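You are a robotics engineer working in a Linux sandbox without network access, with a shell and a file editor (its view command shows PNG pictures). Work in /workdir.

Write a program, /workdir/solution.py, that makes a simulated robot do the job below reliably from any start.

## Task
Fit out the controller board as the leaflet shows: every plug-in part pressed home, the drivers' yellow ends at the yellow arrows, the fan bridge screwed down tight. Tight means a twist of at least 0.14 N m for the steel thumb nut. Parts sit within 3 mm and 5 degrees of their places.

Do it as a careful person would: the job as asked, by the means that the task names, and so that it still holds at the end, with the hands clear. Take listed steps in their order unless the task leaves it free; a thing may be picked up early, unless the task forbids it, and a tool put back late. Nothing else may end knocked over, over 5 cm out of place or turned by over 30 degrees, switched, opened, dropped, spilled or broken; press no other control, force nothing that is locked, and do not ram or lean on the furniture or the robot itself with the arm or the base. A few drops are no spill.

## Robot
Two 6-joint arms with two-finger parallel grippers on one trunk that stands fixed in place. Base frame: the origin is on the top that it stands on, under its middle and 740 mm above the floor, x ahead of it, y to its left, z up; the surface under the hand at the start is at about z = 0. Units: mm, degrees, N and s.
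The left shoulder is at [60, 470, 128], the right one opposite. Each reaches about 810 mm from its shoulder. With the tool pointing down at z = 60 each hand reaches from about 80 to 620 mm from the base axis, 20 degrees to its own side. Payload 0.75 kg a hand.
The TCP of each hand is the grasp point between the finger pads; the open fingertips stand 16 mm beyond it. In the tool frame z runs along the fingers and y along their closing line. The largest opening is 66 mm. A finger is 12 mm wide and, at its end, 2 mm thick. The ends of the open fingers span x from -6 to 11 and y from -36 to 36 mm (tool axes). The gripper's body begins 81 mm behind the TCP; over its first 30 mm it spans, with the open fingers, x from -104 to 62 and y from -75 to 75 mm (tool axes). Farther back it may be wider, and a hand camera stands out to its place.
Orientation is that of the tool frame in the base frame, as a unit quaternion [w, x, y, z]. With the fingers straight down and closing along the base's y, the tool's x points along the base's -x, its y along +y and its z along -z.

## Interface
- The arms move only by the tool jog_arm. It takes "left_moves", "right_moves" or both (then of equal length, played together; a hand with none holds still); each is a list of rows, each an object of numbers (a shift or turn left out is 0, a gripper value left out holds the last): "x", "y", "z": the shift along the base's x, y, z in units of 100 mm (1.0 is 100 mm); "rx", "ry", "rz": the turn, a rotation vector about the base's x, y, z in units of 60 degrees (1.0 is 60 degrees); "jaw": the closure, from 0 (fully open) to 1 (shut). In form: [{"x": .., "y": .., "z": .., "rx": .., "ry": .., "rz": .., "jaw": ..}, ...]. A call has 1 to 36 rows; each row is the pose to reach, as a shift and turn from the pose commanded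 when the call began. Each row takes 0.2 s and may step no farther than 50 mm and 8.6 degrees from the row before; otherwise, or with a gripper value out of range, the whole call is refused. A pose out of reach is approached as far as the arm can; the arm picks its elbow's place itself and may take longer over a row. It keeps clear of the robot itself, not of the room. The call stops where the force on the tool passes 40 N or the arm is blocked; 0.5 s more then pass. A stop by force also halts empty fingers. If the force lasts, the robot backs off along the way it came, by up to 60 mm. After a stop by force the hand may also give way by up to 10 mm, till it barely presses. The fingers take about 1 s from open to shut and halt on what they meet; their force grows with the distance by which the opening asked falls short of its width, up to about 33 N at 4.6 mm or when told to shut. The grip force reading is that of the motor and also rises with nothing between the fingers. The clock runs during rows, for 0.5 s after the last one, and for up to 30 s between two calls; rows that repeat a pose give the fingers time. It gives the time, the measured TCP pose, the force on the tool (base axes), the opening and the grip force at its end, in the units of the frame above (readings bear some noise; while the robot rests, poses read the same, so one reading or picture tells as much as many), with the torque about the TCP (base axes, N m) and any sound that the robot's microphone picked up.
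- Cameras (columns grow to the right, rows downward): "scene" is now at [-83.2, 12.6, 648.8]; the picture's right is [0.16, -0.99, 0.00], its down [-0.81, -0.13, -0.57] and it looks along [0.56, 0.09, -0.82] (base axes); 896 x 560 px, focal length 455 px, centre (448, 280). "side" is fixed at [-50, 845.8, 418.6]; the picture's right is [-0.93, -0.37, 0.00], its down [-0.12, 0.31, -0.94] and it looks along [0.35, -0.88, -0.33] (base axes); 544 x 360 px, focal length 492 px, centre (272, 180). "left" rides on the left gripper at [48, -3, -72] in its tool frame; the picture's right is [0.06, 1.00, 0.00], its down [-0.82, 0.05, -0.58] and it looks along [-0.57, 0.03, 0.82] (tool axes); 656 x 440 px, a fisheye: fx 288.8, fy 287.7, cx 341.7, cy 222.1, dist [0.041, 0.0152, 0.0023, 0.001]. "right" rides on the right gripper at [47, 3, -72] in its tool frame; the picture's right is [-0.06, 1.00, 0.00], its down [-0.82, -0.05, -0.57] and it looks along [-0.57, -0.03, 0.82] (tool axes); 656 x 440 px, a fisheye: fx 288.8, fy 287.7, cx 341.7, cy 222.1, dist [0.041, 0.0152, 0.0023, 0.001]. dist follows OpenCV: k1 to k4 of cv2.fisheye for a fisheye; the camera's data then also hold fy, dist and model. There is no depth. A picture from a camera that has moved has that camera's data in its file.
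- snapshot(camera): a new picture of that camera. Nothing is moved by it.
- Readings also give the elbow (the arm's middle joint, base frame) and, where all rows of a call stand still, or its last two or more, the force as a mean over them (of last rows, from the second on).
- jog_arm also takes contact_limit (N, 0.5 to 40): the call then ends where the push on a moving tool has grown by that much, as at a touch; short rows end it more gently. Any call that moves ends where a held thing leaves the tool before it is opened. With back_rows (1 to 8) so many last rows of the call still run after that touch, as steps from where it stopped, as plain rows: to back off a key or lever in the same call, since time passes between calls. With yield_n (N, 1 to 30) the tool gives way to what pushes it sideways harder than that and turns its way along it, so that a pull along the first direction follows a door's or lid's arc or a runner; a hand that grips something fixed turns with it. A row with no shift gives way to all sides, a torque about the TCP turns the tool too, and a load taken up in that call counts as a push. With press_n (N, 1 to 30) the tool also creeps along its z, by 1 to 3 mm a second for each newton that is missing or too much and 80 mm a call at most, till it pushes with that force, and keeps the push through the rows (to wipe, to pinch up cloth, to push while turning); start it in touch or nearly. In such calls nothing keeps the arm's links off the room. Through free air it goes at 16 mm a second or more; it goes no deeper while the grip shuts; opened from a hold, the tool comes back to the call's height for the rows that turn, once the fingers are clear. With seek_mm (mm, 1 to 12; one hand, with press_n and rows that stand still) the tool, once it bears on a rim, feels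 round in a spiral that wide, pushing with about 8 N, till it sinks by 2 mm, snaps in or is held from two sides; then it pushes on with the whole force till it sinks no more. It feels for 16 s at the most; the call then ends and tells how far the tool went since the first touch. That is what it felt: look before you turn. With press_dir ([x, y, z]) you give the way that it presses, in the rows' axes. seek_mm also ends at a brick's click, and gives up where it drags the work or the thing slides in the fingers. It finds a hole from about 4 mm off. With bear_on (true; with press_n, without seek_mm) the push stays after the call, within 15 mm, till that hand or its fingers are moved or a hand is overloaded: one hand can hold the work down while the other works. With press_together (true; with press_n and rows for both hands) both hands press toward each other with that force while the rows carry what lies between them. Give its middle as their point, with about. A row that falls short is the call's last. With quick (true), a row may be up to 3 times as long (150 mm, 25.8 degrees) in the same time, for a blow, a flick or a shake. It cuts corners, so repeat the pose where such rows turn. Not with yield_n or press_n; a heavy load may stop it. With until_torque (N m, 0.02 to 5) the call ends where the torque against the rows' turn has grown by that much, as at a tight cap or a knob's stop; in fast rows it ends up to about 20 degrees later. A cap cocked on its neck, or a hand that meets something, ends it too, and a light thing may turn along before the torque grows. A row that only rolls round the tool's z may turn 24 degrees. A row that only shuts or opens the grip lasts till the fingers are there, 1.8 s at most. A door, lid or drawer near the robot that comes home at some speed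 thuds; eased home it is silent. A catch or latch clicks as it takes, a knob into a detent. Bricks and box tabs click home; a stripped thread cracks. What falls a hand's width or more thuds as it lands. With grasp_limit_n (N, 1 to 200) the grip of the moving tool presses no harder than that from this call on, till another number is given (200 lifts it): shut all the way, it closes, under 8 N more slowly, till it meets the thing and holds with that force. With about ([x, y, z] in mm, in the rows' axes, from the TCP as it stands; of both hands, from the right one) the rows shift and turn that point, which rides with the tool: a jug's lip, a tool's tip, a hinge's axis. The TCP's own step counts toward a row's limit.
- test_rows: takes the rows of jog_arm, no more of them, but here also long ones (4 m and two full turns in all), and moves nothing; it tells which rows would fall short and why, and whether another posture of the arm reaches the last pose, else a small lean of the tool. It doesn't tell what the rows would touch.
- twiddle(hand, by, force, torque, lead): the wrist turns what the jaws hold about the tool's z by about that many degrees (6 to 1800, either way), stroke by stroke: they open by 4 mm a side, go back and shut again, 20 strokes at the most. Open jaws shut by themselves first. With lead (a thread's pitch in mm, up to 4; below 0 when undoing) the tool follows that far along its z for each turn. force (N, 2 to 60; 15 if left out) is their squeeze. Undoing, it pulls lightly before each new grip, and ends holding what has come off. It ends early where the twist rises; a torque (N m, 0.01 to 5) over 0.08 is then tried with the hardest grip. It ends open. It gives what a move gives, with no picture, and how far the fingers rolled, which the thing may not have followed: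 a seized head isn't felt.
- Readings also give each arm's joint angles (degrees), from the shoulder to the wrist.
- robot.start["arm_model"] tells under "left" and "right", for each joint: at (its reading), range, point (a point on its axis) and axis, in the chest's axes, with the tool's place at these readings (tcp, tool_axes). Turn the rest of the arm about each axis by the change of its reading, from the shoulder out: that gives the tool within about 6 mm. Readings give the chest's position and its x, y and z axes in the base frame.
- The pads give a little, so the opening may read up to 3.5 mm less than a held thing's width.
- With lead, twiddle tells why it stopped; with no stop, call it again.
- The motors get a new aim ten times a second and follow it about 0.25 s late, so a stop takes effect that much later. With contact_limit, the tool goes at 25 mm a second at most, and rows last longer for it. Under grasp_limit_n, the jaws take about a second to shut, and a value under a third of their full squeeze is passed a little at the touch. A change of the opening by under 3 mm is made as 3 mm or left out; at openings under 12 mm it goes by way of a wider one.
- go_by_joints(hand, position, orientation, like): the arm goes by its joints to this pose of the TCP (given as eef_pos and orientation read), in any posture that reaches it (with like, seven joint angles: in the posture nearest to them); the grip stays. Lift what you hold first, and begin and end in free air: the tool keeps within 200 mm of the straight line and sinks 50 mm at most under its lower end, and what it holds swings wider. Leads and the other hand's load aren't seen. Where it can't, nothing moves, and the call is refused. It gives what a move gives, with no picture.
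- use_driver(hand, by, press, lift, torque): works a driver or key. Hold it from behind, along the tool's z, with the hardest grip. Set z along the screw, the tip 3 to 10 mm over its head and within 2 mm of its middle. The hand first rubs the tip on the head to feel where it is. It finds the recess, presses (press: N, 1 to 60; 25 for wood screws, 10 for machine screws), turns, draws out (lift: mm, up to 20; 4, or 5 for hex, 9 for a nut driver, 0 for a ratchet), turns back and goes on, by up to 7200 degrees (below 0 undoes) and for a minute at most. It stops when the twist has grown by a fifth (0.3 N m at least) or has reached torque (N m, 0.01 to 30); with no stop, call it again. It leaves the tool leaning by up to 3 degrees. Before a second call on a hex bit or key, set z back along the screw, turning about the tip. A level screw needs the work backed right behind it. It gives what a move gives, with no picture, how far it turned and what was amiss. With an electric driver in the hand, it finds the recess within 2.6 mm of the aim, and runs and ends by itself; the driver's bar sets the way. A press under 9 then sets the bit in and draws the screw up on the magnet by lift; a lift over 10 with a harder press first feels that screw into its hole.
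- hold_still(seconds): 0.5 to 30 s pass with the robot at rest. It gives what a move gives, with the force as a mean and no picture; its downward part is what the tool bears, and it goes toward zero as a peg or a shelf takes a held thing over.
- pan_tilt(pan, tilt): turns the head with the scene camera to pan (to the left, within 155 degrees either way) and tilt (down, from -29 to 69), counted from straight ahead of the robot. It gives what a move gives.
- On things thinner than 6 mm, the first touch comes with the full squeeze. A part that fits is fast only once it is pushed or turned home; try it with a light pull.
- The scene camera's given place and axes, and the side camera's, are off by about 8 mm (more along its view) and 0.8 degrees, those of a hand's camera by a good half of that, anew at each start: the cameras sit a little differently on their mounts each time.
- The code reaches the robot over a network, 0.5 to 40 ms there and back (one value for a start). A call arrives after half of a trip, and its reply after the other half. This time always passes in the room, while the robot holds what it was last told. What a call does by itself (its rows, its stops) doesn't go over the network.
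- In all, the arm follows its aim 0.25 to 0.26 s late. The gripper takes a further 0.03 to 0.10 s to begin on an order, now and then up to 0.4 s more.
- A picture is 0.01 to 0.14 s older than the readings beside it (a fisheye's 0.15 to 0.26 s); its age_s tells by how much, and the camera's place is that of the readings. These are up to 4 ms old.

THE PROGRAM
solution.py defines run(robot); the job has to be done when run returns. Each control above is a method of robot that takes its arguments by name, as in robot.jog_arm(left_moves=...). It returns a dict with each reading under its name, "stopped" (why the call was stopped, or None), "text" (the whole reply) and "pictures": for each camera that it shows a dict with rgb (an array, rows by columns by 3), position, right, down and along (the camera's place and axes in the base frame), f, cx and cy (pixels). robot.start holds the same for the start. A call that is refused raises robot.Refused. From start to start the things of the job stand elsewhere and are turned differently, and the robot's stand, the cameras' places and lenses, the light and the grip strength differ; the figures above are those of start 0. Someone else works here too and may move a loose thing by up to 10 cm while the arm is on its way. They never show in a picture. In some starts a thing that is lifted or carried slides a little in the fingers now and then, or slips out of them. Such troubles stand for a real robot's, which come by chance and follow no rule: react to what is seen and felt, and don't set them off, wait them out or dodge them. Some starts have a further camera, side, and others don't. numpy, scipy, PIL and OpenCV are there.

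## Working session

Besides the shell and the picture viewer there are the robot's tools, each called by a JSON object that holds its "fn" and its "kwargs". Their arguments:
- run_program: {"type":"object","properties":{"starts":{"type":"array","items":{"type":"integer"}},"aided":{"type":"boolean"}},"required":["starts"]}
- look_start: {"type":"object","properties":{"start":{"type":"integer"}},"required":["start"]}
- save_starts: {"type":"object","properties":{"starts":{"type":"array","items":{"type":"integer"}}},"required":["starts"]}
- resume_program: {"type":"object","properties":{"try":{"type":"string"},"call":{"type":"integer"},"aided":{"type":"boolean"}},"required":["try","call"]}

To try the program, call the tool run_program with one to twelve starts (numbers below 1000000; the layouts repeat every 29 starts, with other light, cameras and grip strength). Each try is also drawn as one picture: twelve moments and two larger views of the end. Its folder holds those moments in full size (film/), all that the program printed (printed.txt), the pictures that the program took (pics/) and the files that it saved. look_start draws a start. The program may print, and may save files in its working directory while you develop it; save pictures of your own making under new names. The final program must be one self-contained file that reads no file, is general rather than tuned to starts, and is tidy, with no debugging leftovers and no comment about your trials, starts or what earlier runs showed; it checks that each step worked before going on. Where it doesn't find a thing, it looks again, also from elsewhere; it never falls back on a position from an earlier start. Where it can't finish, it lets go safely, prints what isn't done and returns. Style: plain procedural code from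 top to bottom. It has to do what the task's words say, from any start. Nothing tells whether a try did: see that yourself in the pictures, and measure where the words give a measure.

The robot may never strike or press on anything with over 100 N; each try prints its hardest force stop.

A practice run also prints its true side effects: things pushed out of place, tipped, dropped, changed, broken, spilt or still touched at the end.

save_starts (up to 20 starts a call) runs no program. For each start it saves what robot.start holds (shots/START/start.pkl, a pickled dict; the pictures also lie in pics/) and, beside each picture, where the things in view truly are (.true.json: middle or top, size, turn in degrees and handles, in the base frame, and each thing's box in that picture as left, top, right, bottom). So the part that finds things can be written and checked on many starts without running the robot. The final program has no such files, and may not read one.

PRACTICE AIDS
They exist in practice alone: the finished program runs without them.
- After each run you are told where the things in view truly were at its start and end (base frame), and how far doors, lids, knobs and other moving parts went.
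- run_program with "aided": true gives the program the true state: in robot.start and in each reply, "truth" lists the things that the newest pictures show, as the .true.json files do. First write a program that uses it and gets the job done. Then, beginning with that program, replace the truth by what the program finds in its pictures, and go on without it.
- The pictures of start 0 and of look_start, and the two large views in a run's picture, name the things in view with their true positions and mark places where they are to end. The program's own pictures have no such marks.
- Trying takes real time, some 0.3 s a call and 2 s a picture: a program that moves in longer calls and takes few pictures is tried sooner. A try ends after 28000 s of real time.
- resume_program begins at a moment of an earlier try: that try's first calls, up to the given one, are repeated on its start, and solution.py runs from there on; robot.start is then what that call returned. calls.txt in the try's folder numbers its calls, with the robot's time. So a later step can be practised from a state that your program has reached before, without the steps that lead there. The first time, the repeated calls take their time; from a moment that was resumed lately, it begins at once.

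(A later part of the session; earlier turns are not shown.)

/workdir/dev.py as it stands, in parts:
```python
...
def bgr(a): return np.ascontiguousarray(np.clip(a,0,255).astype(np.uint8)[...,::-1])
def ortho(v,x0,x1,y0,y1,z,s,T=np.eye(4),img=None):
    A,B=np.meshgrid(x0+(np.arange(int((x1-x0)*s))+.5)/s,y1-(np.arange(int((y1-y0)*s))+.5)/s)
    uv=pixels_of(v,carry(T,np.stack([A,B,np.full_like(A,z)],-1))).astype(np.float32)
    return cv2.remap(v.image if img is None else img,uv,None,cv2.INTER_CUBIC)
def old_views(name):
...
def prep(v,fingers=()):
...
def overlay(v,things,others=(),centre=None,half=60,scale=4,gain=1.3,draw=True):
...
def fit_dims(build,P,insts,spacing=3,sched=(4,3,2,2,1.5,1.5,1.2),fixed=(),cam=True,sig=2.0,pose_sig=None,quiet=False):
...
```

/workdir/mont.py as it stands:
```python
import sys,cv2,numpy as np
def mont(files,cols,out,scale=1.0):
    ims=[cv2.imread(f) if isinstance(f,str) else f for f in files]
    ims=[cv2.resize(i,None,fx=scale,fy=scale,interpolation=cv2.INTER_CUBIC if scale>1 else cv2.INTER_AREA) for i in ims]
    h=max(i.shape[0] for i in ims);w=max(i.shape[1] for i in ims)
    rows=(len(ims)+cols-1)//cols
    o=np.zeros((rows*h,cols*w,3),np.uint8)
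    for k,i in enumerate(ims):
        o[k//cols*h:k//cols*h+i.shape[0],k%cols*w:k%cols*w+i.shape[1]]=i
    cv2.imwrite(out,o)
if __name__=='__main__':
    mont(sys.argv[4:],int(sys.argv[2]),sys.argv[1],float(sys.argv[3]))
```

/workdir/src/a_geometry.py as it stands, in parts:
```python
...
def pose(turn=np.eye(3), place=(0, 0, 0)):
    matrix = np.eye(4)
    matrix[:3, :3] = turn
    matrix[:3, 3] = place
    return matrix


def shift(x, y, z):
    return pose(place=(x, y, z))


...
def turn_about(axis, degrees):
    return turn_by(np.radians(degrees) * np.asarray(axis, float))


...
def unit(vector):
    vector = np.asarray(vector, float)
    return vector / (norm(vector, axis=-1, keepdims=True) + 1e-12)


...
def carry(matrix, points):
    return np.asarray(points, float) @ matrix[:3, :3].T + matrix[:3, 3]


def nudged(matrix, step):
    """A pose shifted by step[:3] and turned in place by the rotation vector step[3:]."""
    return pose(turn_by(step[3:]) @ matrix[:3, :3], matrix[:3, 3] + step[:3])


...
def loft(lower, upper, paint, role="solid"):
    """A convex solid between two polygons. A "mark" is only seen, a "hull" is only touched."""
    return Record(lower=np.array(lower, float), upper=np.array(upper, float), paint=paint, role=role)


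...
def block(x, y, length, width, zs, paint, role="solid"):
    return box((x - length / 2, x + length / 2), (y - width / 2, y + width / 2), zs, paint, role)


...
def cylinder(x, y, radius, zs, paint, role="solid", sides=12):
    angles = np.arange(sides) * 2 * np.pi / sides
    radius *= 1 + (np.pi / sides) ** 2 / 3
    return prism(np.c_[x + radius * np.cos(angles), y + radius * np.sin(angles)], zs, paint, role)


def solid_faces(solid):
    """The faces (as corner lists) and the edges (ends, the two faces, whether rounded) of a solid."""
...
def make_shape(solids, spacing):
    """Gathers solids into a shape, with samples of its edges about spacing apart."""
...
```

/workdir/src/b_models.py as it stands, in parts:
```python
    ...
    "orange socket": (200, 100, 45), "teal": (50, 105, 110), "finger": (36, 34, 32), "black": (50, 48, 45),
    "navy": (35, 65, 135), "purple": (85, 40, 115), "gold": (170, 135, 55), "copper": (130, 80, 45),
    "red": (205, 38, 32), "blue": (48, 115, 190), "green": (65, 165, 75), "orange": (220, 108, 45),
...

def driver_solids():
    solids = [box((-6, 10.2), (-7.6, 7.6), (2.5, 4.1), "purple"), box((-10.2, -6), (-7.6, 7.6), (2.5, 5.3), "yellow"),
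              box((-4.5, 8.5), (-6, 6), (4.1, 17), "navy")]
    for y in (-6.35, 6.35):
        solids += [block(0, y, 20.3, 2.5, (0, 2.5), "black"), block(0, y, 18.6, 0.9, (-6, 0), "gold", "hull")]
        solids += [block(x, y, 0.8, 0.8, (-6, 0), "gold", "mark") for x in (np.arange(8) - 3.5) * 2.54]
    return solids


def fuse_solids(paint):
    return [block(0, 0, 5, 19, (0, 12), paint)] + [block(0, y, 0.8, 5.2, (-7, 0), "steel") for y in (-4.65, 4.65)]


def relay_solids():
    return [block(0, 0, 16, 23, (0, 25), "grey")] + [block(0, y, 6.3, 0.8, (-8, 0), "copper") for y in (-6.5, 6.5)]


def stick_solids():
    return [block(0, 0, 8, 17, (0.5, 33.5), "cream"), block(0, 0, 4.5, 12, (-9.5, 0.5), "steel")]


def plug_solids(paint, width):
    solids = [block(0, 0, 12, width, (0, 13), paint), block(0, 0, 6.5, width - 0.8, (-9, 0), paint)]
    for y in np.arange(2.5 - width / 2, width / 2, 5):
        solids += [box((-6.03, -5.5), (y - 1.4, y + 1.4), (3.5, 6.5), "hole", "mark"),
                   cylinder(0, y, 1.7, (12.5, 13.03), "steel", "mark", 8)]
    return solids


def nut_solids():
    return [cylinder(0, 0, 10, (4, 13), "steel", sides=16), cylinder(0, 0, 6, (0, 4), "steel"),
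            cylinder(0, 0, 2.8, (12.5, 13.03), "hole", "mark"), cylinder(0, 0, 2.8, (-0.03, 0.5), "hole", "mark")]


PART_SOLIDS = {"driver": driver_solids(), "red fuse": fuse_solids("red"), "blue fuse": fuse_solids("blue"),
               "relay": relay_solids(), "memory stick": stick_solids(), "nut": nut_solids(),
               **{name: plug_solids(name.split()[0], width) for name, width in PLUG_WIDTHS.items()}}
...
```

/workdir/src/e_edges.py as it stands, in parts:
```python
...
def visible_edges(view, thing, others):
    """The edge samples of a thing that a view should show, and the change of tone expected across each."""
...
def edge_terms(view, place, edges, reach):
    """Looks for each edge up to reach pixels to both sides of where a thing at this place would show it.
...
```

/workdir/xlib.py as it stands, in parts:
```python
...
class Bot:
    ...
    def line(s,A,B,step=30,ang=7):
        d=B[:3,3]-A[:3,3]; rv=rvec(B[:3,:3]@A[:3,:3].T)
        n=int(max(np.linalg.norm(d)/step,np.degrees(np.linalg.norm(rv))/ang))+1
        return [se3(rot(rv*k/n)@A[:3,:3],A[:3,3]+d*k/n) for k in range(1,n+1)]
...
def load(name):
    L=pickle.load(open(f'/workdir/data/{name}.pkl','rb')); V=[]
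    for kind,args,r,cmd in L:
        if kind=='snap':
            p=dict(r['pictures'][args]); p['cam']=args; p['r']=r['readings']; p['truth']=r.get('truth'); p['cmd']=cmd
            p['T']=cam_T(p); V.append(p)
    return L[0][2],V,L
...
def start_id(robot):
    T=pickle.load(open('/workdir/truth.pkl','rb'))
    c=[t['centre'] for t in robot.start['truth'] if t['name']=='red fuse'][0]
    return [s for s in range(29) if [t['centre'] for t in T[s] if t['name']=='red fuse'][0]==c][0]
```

View /workdir/v/a.png

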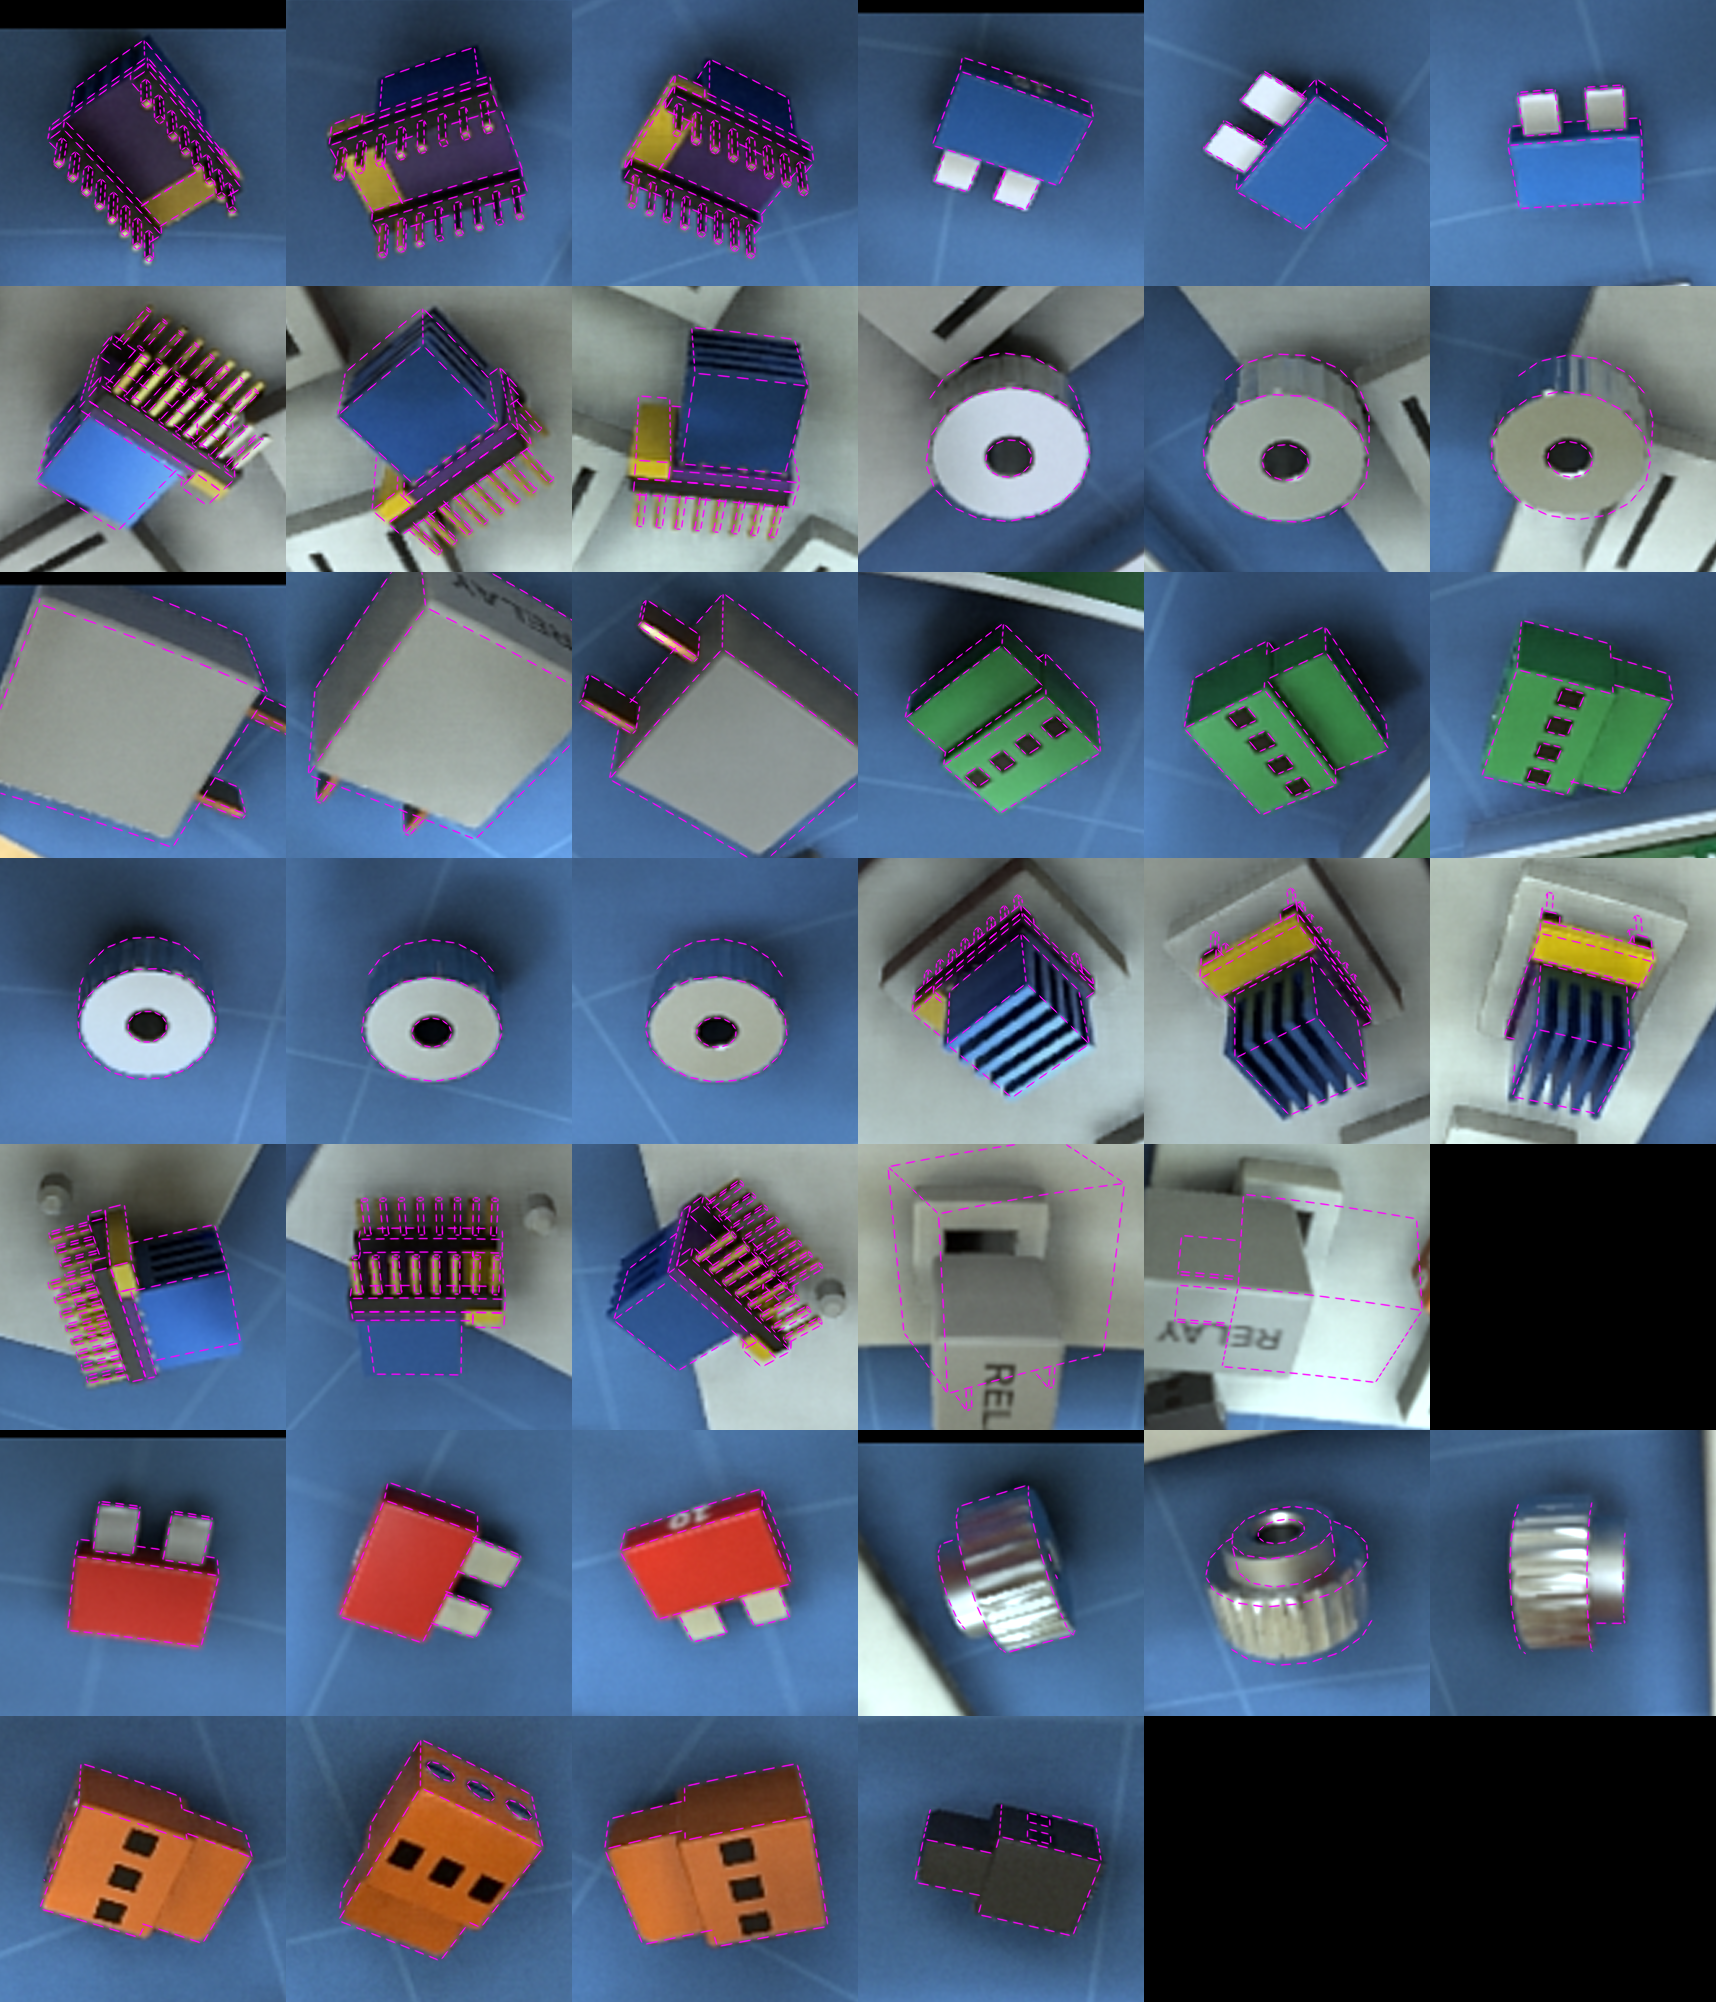

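```bash
cd /workdir; cat > t8.py <<'E'
from dev import *
D=pickle.load(open('data/loc.pkl','rb')); F=pickle.load(open('data/partposes.pkl','rb'))
for f in F: f.views=[prep(v) for v in D[f.name][1] if str(v.aim)==f.aim]; f.others=[]
def drv(p):
    S=[box((p.yx,p.l),(-p.w,p.w),(p.hz,p.pz),'purple'),box((-p.yl,p.yx),(-p.yw,p.yw),(p.yz0,p.yz),'yellow'),box((p.h0,p.h1),(-p.hw,p.hw),(p.pz,p.top),'navy')]
    for y in(-6.35,6.35):
        S+=[block(0,y,p.hl,p.hd,(0,p.hz),'black')]+[block(x,y,p.pw,p.pw,(-p.pl,0),'gold','mark') for x in (np.arange(8)-3.5)*2.54]
    return S
ins=[f for f in F if f.kind=='driver' and not(f.name=='close5' and f.pose[2,2]>0.9)]
fit_dims(drv,dict(yx=-6,l=10.2,w=7.6,hz=2.5,pz=4.1,yl=10.2,yw=7.6,yz0=2.5,yz=5.3,h0=-4.5,h1=8.5,hw=6,top=17,hl=20.3,hd=2.5,pw=.8,pl=6),ins,spacing=1.5,cam=False)
for t in ins: print(np.degrees(np.arccos(t.pose[2,2])),carry(t.pose,t.shape.corners)[:,2].min())
ims=[overlay(v,[t],centre=carry(t.pose,t.shape.middle),half=50,scale=4) for t in ins for v in t.views[1:5]]
ins=[f for f in F if 'fuse' in f.kind]
for t in ins:
    fit_dims(lambda p:[block(0,0,p.t,p.w,(0,p.h),t.kind.split()[0])]+[block(0,y,p.bt,p.bw,(-p.bl,0),'steel') for y in(-p.by,p.by)],dict(t=5,w=19,h=12,bt=.8,bw=5.2,bl=7,by=4.65),[t],spacing=1.5,cam=False)
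    print(np.degrees(np.arccos(t.pose[2,2])),carry(t.pose,t.shape.corners)[:,2].min())
t=[f for f in F if f.kind=='relay'][0]
fit_dims(lambda p:[block(0,0,p.t,p.w,(0,p.h),'grey')]+[block(0,y,p.bw,p.bt,(-p.bl,0),'copper') for y in(-p.by,p.by)],dict(t=16,w=23,h=25,bt=.8,bw=6.3,bl=8,by=6.5),[t],spacing=1.5,cam=False,sched=(5,5,4,3,2,2,1.5,1.2))
print(np.degrees(np.arccos(t.pose[2,2])),carry(t.pose,t.shape.corners)[:,2].min())
ims+=[overlay(v,[t],centre=carry(t.pose,t.shape.middle),half=80,scale=2.5) for v in t.views[1:5]]
for t in [f for f in F if 'plug' in f.kind and 'black' not in f.kind]:
    w=PLUG_WIDTHS[t.kind]; c=t.kind.split()[0]
    if t.pose[2,0]>0: t.pose=t.pose@pose(turn_about(Z,180))
    def pl(p):
        S=[block(0,0,p.t,p.w,(0,p.h),c),block(p.nx,0,p.nt,p.nw,(-p.nl,0),c)]
        for y in np.arange(2.5-w/2,w/2,5): S+=[box((-p.t/2-.03,-5),(y-p.hw,y+p.hw),(p.z0,p.z1),'hole','mark'),cylinder(p.sx,y,p.sr,(p.h-.5,p.h+.03),'steel','mark',8)]
        return S
    fit_dims(pl,dict(t=12,w=w,h=13,nx=0,nt=6.5,nw=w-.8,nl=9,hw=1.4,z0=3.5,z1=6.5,sx=0,sr=1.7),[t],spacing=1.5,cam=False)
    print(np.degrees(np.arccos(t.pose[2,2])),carry(t.pose,t.shape.corners)[:,2].min())
ins=[f for f in F if f.kind=='nut']
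fit_dims(lambda p:[cylinder(0,0,p.r,(p.z,p.h),'steel',sides=16),cylinder(0,0,p.c,(0,p.z),'steel'),cylinder(0,0,p.hr,(p.h-.5,p.h+.03),'hole','mark'),cylinder(0,0,p.hr2,(-.03,.5),'hole','mark')],dict(r=10,z=4,h=13,c=6,hr=2.8,hr2=2.8),ins,spacing=1.5,cam=False)
for t in ins: print(np.degrees(np.arccos(t.pose[2,2])),carry(t.pose,t.shape.corners)[:,2].min())
mont(ims,4,'v/a.png')
E
python t8.py | cut -c1-360
```

```text
n 6365 rms 0.39 within.7: 0.71
yx=-5.23, l=10.11, w=7.59, hz=2.40, pz=4.03, yl=10.19, yw=7.54, yz0=2.32, yz=4.93, h0=-4.52, h1=9.35, hw=6.35, top=16.99, hl=20.13, hd=2.43, pw=0.78, pl=6.12
179.83281726092858 0.05156356855446376
96.12037367531046 5.446220727855087
95.89345172937611 6.023728641053843
n 649 rms 0.27 within.7: 0.94
t=4.43(0.1), w=18.73, h=12.23, bt=0.19(0.1), bw=5.45, bl=6.69, by=4.66
90.13171375035894 0.6162869559226398
n 684 rms 0.33 within.7: 0.86
t=4.19(0.1), w=18.77, h=12.28, bt=0.09(0.1), bw=5.50, bl=6.82, by=4.66
90.17935786385533 0.7159082490530952
n 820 rms 0.27 within.7: 0.87
t=14.52, w=22.82, h=24.80, bt=1.08, bw=5.93(0.1), bl=7.82, by=6.52
90.50116235608341 0.46052053420926775
n 1033 rms 0.32 within.7: 0.85
t=11.55(0.1), w=20.13, h=13.72, nx=0.35(0.1), nt=6.24(0.2), nw=19.16(0.1), nl=8.35, hw=1.44, z0=4.11, z1=7.40, sx=0.51(0.2), sr=1.43(0.1)
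90.01469412844607 0.3644987738849821
n 683 rms 0.32 within.7: 0.88
t=11.49(0.1), w=15.11, h=13.90, nx=0.30(0.1), nt=6.22(0.2), nw=14.37, nl=8.01, hw=1.46, z0=4.16, z1=7.46, sx=0.05(0.1), sr=1.62
90.4355061343327 0.43325179410107406
n 1658 rms 0.31 within.7: 0.84
r=9.62, z=4.07, h=13.17, c=6.98, hr=2.89, hr2=2.35(0.2)
0.12970906104802346 5.897152951508009
0.7284239380135517 -0.14305382322744276
90.23964538018625 -0.6259670300013589
```

View /workdir/v/a.png

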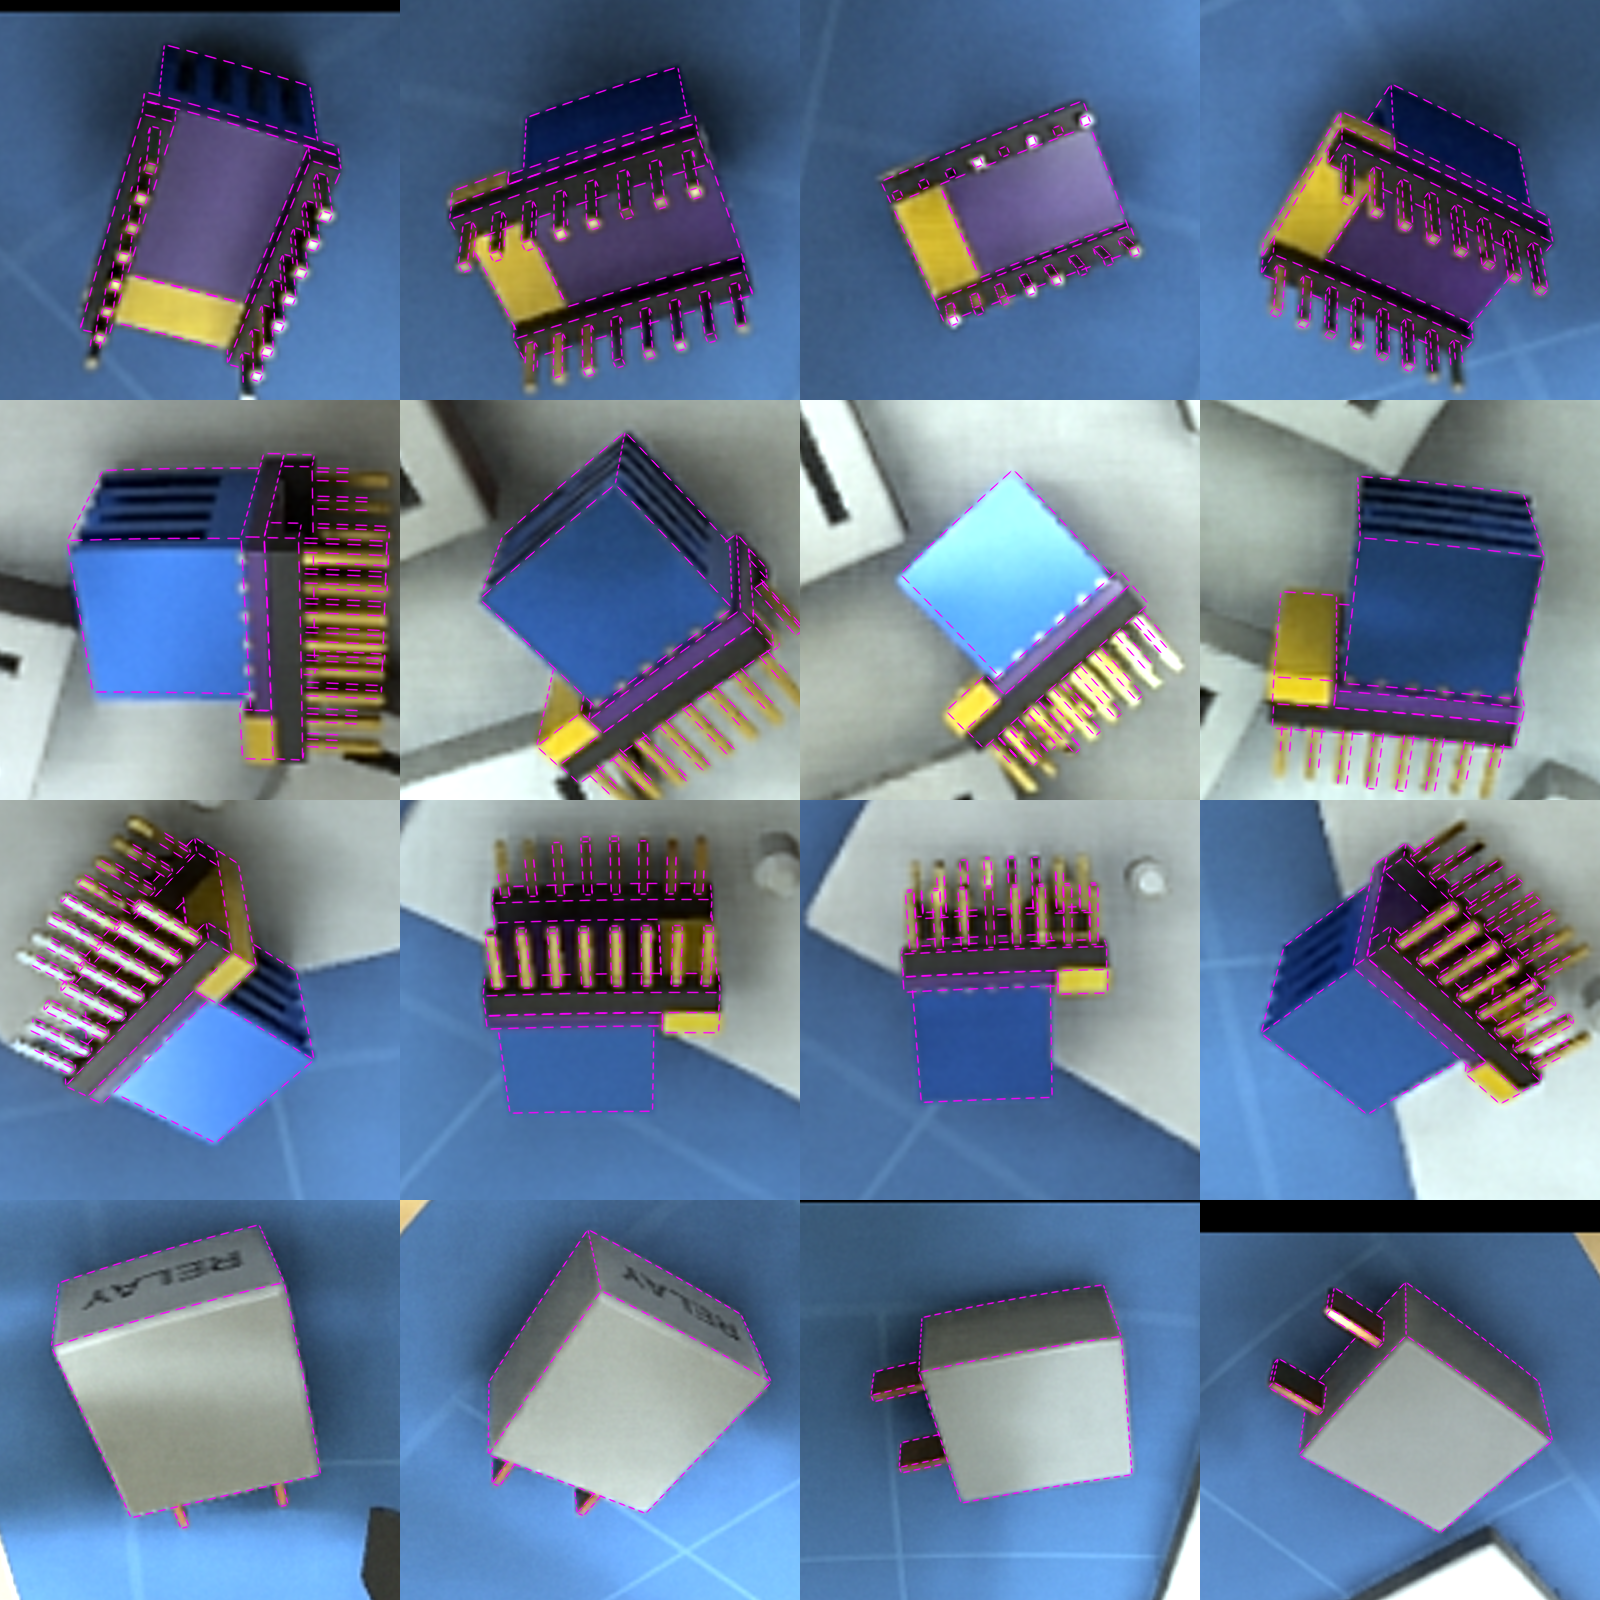

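```bash
cd /workdir; python - <<'E'
p='/workdir/src/b_models.py'; s=open(p).read()
a=s.index('def driver_solids'); b=s.index('PART_SOLIDS =')
s=s[:a]+'''def driver_solids():
    solids = [box((-5.2, 10.1), (-7.6, 7.6), (2.4, 4.05), "purple"), box((-10.2, -5.2), (-7.6, 7.6), (2.35, 4.95), "yellow"),
              box((-4.5, 9.4), (-6.35, 6.35), (4.05, 17), "navy")]
    solids += [block(2.45, y, 13.96, 1.6, (7, 17.03), "groove", "mark") for y in (np.arange(4) - 1.5) * 2.85]
    for y in (-6.35, 6.35):
        solids += [block(0, y, 20.15, 2.45, (0, 2.4), "black"), block(0, y, 18.6, 0.9, (-6.1, 0), "gold", "hull")]
        solids += [block(x, y, 0.8, 0.8, (-6.1, 0), "gold", "mark") for x in (np.arange(8) - 3.5) * 2.54]
    return solids


def fuse_solids(paint):
    return [block(0, 0, 4.6, 18.8, (0, 12.2), paint)] + [block(0, y, 0.5, 5.4, (-6.8, 0), "steel") for y in (-4.65, 4.65)]


def relay_solids():
    return [block(0, 0, 14.9, 22.8, (0, 24.8), "grey")] + [block(0, y, 6.1, 1, (-7.9, 0), "copper") for y in (-6.5, 6.5)]


def stick_solids():
    return [block(0, 0, 8, 17, (0.5, 33.5), "cream"), block(0, 0, 4.5, 12, (-9.5, 0.5), "steel")]


def plug_solids(paint, width):
    solids = [block(0, 0, 11.7, width, (0, 13.9), paint), block(0, 0, 6.4, width - 0.75, (-8.1, 0), paint)]
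    for y in np.arange(2.5 - width / 2, width / 2, 5):
        solids += [box((-5.88, -5.5), (y - 1.45, y + 1.45), (4.15, 7.45), "hole", "mark"),
                   cylinder(0, y, 1.6, (13.5, 13.93), "steel", "mark", 8)]
    return solids


def nut_solids():
    return [cylinder(0, 0, 9.65, (4, 13.1), "steel", sides=16), cylinder(0, 0, 7, (0, 4), "steel"),
            cylinder(0, 0, 2.9, (12.5, 13.13), "hole", "mark"), cylinder(0, 0, 2.7, (-0.03, 0.5), "hole", "mark")]


'''+s[b:]
s=s.replace('"navy": (35, 65, 135),','"navy": (35, 65, 135), "groove": (12, 20, 45),')
open(p,'w').write(s)
E
cat > t9.py <<'E'
from dev import *
D=pickle.load(open('data/loc.pkl','rb'))
MNT={'views1':[0,1.16,3.74,0,-.19,.19],'close5':[.09,-1.82,-10.15,.06,-.3,-.15],'close12':[1.51,1.59,6.77,-.31,.34,.16],'grip':[1.71,2.5,.42,-.2,-.05,-.07]}
def fing(p,s):
    q=lambda x0,x1,y0,y1,z:[(x0,s*y0,z),(x1,s*y0,z),(x1,s*y1,z),(x0,s*y1,z)]
    return loft(q(p.a0,p.a1,p.b0,p.b1,p.tz),q(p.c0,p.c1,p.d0,p.d1,-32),'finger')
def mk(v,name):
    v=prep(v,fingers=[0]); v.fingers=[]; m=np.array(MNT[name]); mount=inverse(v.tool)@v.read@nudged(np.eye(4),np.r_[m[:3],np.radians(m[3:])])
    v.pose=shift(0,0,500)@mount; return v
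s,G=old_views('grip'); G=[mk(v,'grip') for v in G[:10]]
sets={'grip':G,**{n:[mk(v,n) for v in D[n][1] if v.hand=='left'][::3] for n in('views1','close5','close12')}}
from scipy.optimize import least_squares
P=dict(a0=0,a1=10,b0=0,b1=1.5,tz=16,c0=-18,c1=20,d0=5.6,d1=22); names=list(P); N=list(sets)
x=np.r_[list(P.values()),np.zeros(6*len(N))]
def things(x,v,k):
    p=Record(**dict(zip(names,x))); d=x[len(names)+6*k:][:6]; T=nudged(shift(0,0,500),np.r_[d[:3],np.radians(d[3:])])
    return [(fing(p,s),T@shift(0,s*v.gap/2,0)) for s in(1,-1)]
for reach in (8,8,6,4,3,2,2,1.5):
    obs=[]
    for k,n in enumerate(N):
        for v in sets[n]:
            for side,(so,T) in enumerate(things(x,v,k)):
                t=Record(shape=make_shape([so],3),pose=T); e=visible_edges(v,t,[]); ok=(e.points[:,2]>-31)&(e.own.sum(0)==1)
                e.changes[:]=np.where(e.own[0][:,None],1,-1)*3.
                m,w,J=edge_terms(v,T,e,reach); ok&=w>0.3; E=t.shape.edges
                tgt=carry(T,e.points)+J[:,:3]/np.sum(J[:,:3]**2,1,keepdims=True)*m[:,None]
                ends=solid_faces(so)[1]; idx=[np.argmin([norm(np.cross(pt-a,unit(b-a))) for a,b,*_ in ends]) for pt in e.points[ok]]
                obs.append((k,v,side,np.array(idx,int),unit(tgt[ok]-v.pose[:3,3])))
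    def f(x):
        R=[]
        for k,v,side,idx,rays in obs:
            so,T=things(x,v,k)[side]; ends=np.array([[a,b] for a,b,*_ in solid_faces(so)[1]]); A=carry(T,ends[idx,0])-v.pose[:3,3];B=carry(T,ends[idx,1])-v.pose[:3,3]
            R.append(290*np.sum(unit(np.cross(A,B))*rays,1)*(1 if k==0 else .5))
        d=x[len(names):].reshape(-1,6); sg=np.array([[3,3,3,1,1,1]]+[[.3,.3,.3,.3,.3,.5]]*3)
        return np.concatenate(R+[(d/sg).ravel()*.5,(x[:len(names)]-list(P.values()))/20])
    r=least_squares(f,x,loss='soft_l1',f_scale=.5,max_nfev=4); x=r.x
print(dict(zip(names,x.round(2).tolist()))); print(x[len(names):].reshape(-1,6),np.median(np.abs(r.fun)))
ims=[]
for k,i in((0,0),(0,3),(0,4),(1,3),(2,1),(3,1)):
    v=sets[N[k]][i]; ims.append(overlay(v,[Record(shape=make_shape([so],3),pose=T) for so,T in things(x,v,k)],centre=(0,0,490),half=150,scale=2,gain=2))
mont(ims,3,'v/a.png')
E
time python t9.py | cut -c1-360
```

```text
{'a0': -0.91, 'a1': 8.95, 'b0': 0.01, 'b1': 1.96, 'tz': 16.35, 'c0': -18.5, 'c1': 18.14, 'd0': 4.98, 'd1': 25.67}
[[-0.28 -0.23  0.97  0.38 -0.11  0.24]
 [-0.78 -0.22  0.6   0.06  0.37  0.55]
 [-0.98  0.15  0.19  0.2   0.07  0.42]
 [-0.74 -0.16 -0.94  0.1  -0.   -0.28]] 0.3051248924950921
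real	0m13.720s
user	0m12.357s
sys	0m1.295s
```

View /workdir/v/a.png

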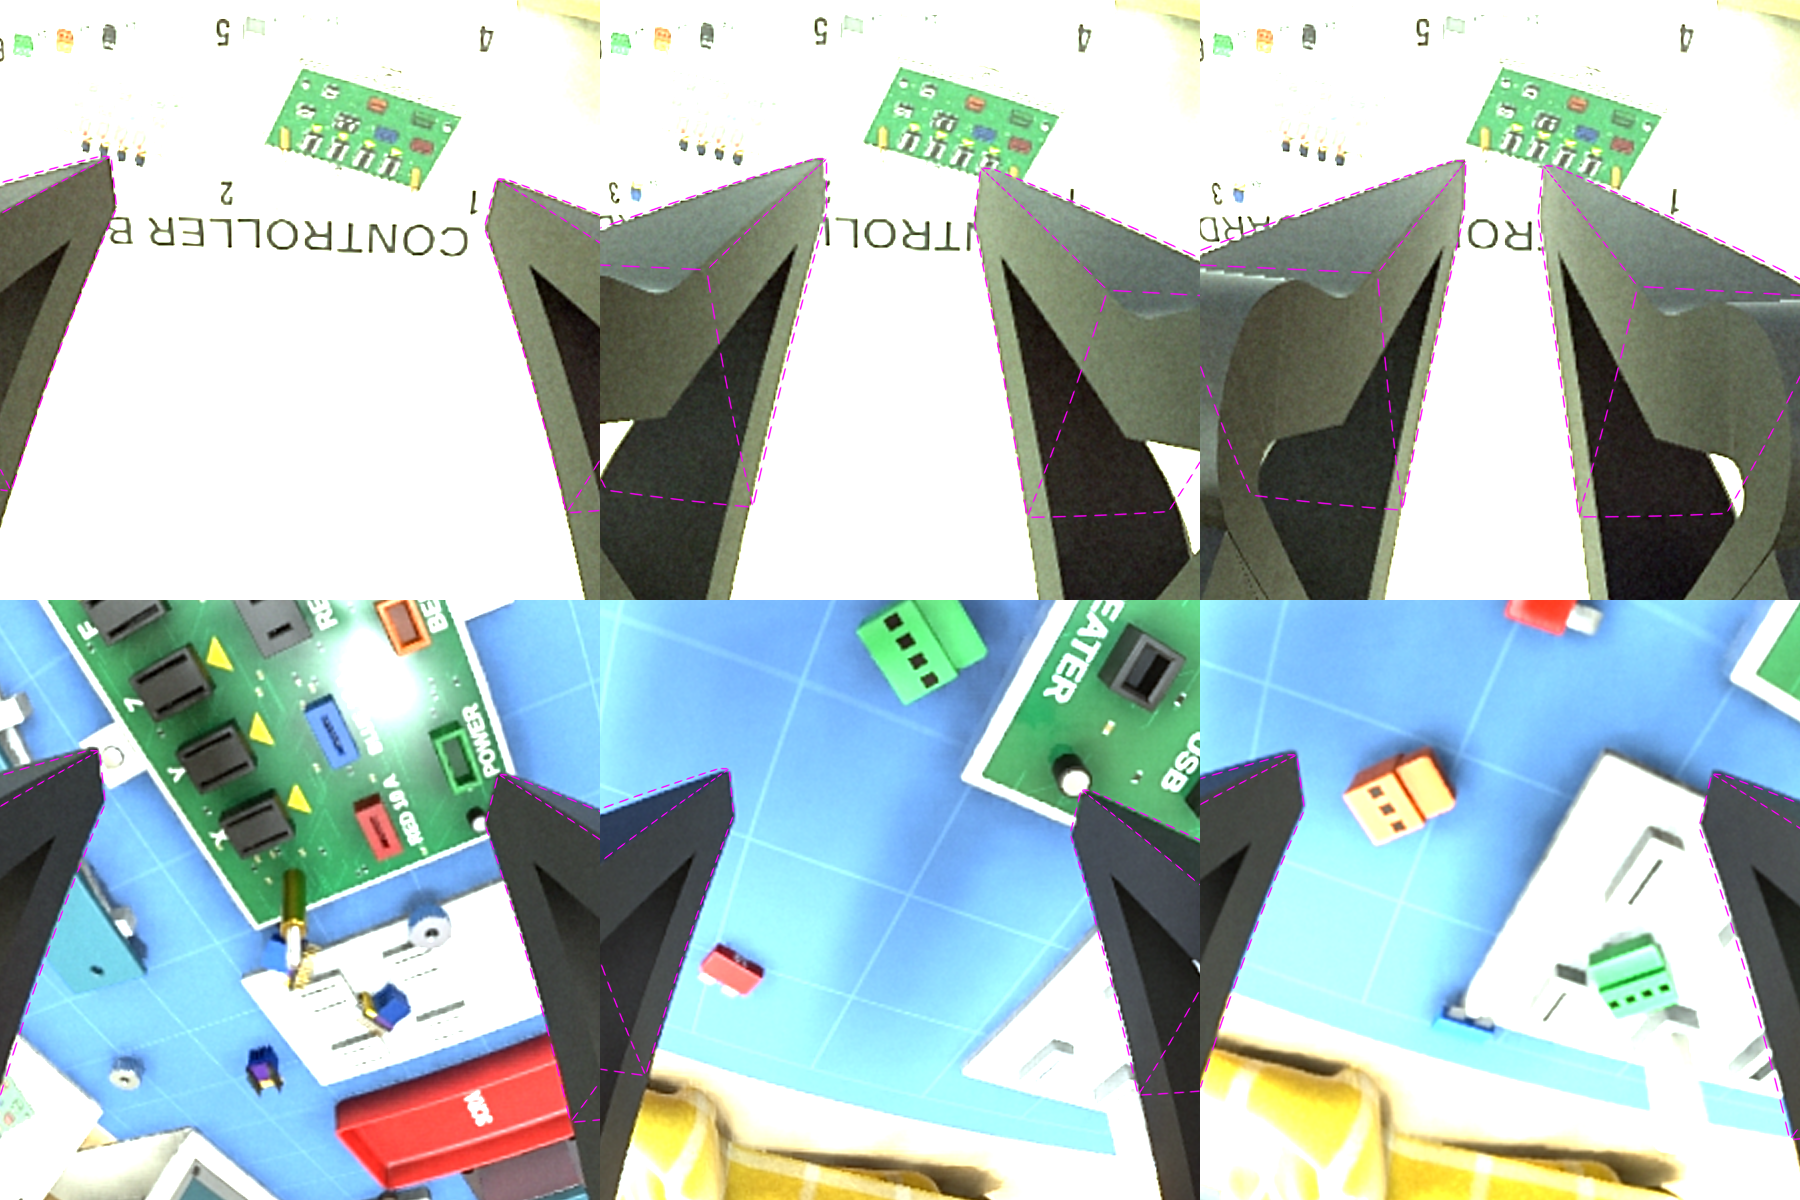

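```bash
cd /workdir; cat > t4.py <<'E'
from dev import *
D=pickle.load(open('data/loc.pkl','rb')); s,V=D['views1']
T=pickle.load(open('truth.pkl','rb'))[1]
for t in T:
    if 'holder' in t['name'] or 'bridge' in t['name'] or 'tray' in t['name']: print(t)
V=[prep(v) for v in V[5:]]
def mosaic(P,z,x0,x1,y0,y1,sc):
    S=[]
    for v in V:
        o=ortho(v,x0,x1,y0,y1,z,sc,P); o[ortho(v,x0,x1,y0,y1,z,sc,P,img=v.valid)<0.9]=np.nan; S.append(o)
    im=bgr(np.nan_to_num(np.nanmedian(S,0))*1.1)
    for x in range(-200,200,10): cv2.putText(im,str(x),(int((x-x0)*sc)-12,12),0,0.4,(0,0,255)); cv2.line(im,(int((x-x0)*sc),14),(int((x-x0)*sc),22),(0,0,255))
    for y in range(-200,200,10): cv2.putText(im,str(y),(0,int((y1-y)*sc)+4),0,0.4,(0,0,255)); cv2.line(im,(26,int((y1-y)*sc)),(34,int((y1-y)*sc)),(0,0,255))
    return im
g=lambda n:[t for t in T if t['name']==n][0]
P=lambda t:pose(turn_about(Z,t['yaw']+90),np.r_[t['centre'][:2],0]+[-5,2,0])
mont([mosaic(P(g('driver holder')),12,-100,100,-65,65,4.4),mosaic(P(g('plug holder')),16,-100,100,-65,65,4.4)],2,'v/a.png')
mont([overlay(V[i],[],centre=(410,165,15),half=150,scale=3) for i in (2,26,28,7)],2,'v/b.png')
E
python t4.py 2>/dev/null
```

```text
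{'name': 'fan bridge', 'centre': [422.0, 173.0, 23.0], 'size': [184.0, 44.0, 21.0], 'yaw': 85.0, 'tilt': 0, 'foot_top_z': [12.0, 33.0], 'box': [94, 94, 225, 164]}
{'name': 'red scrap tray', 'centre': [295.0, 472.0, 12.0], 'size': [100.0, 170.0, 24.0], 'yaw': -90.0, 'tilt': 0, 'foot_top_z': [0.0, 24.0], 'box': [349, -71, 500, 112]}
{'name': 'driver holder', 'centre': [290.0, 348.0, 6.0], 'size': [100.0, 170.0, 12.0], 'yaw': -90.0, 'tilt': 0, 'foot_top_z': [0.0, 12.0], 'box': [206, -74, 337, 96]}
```

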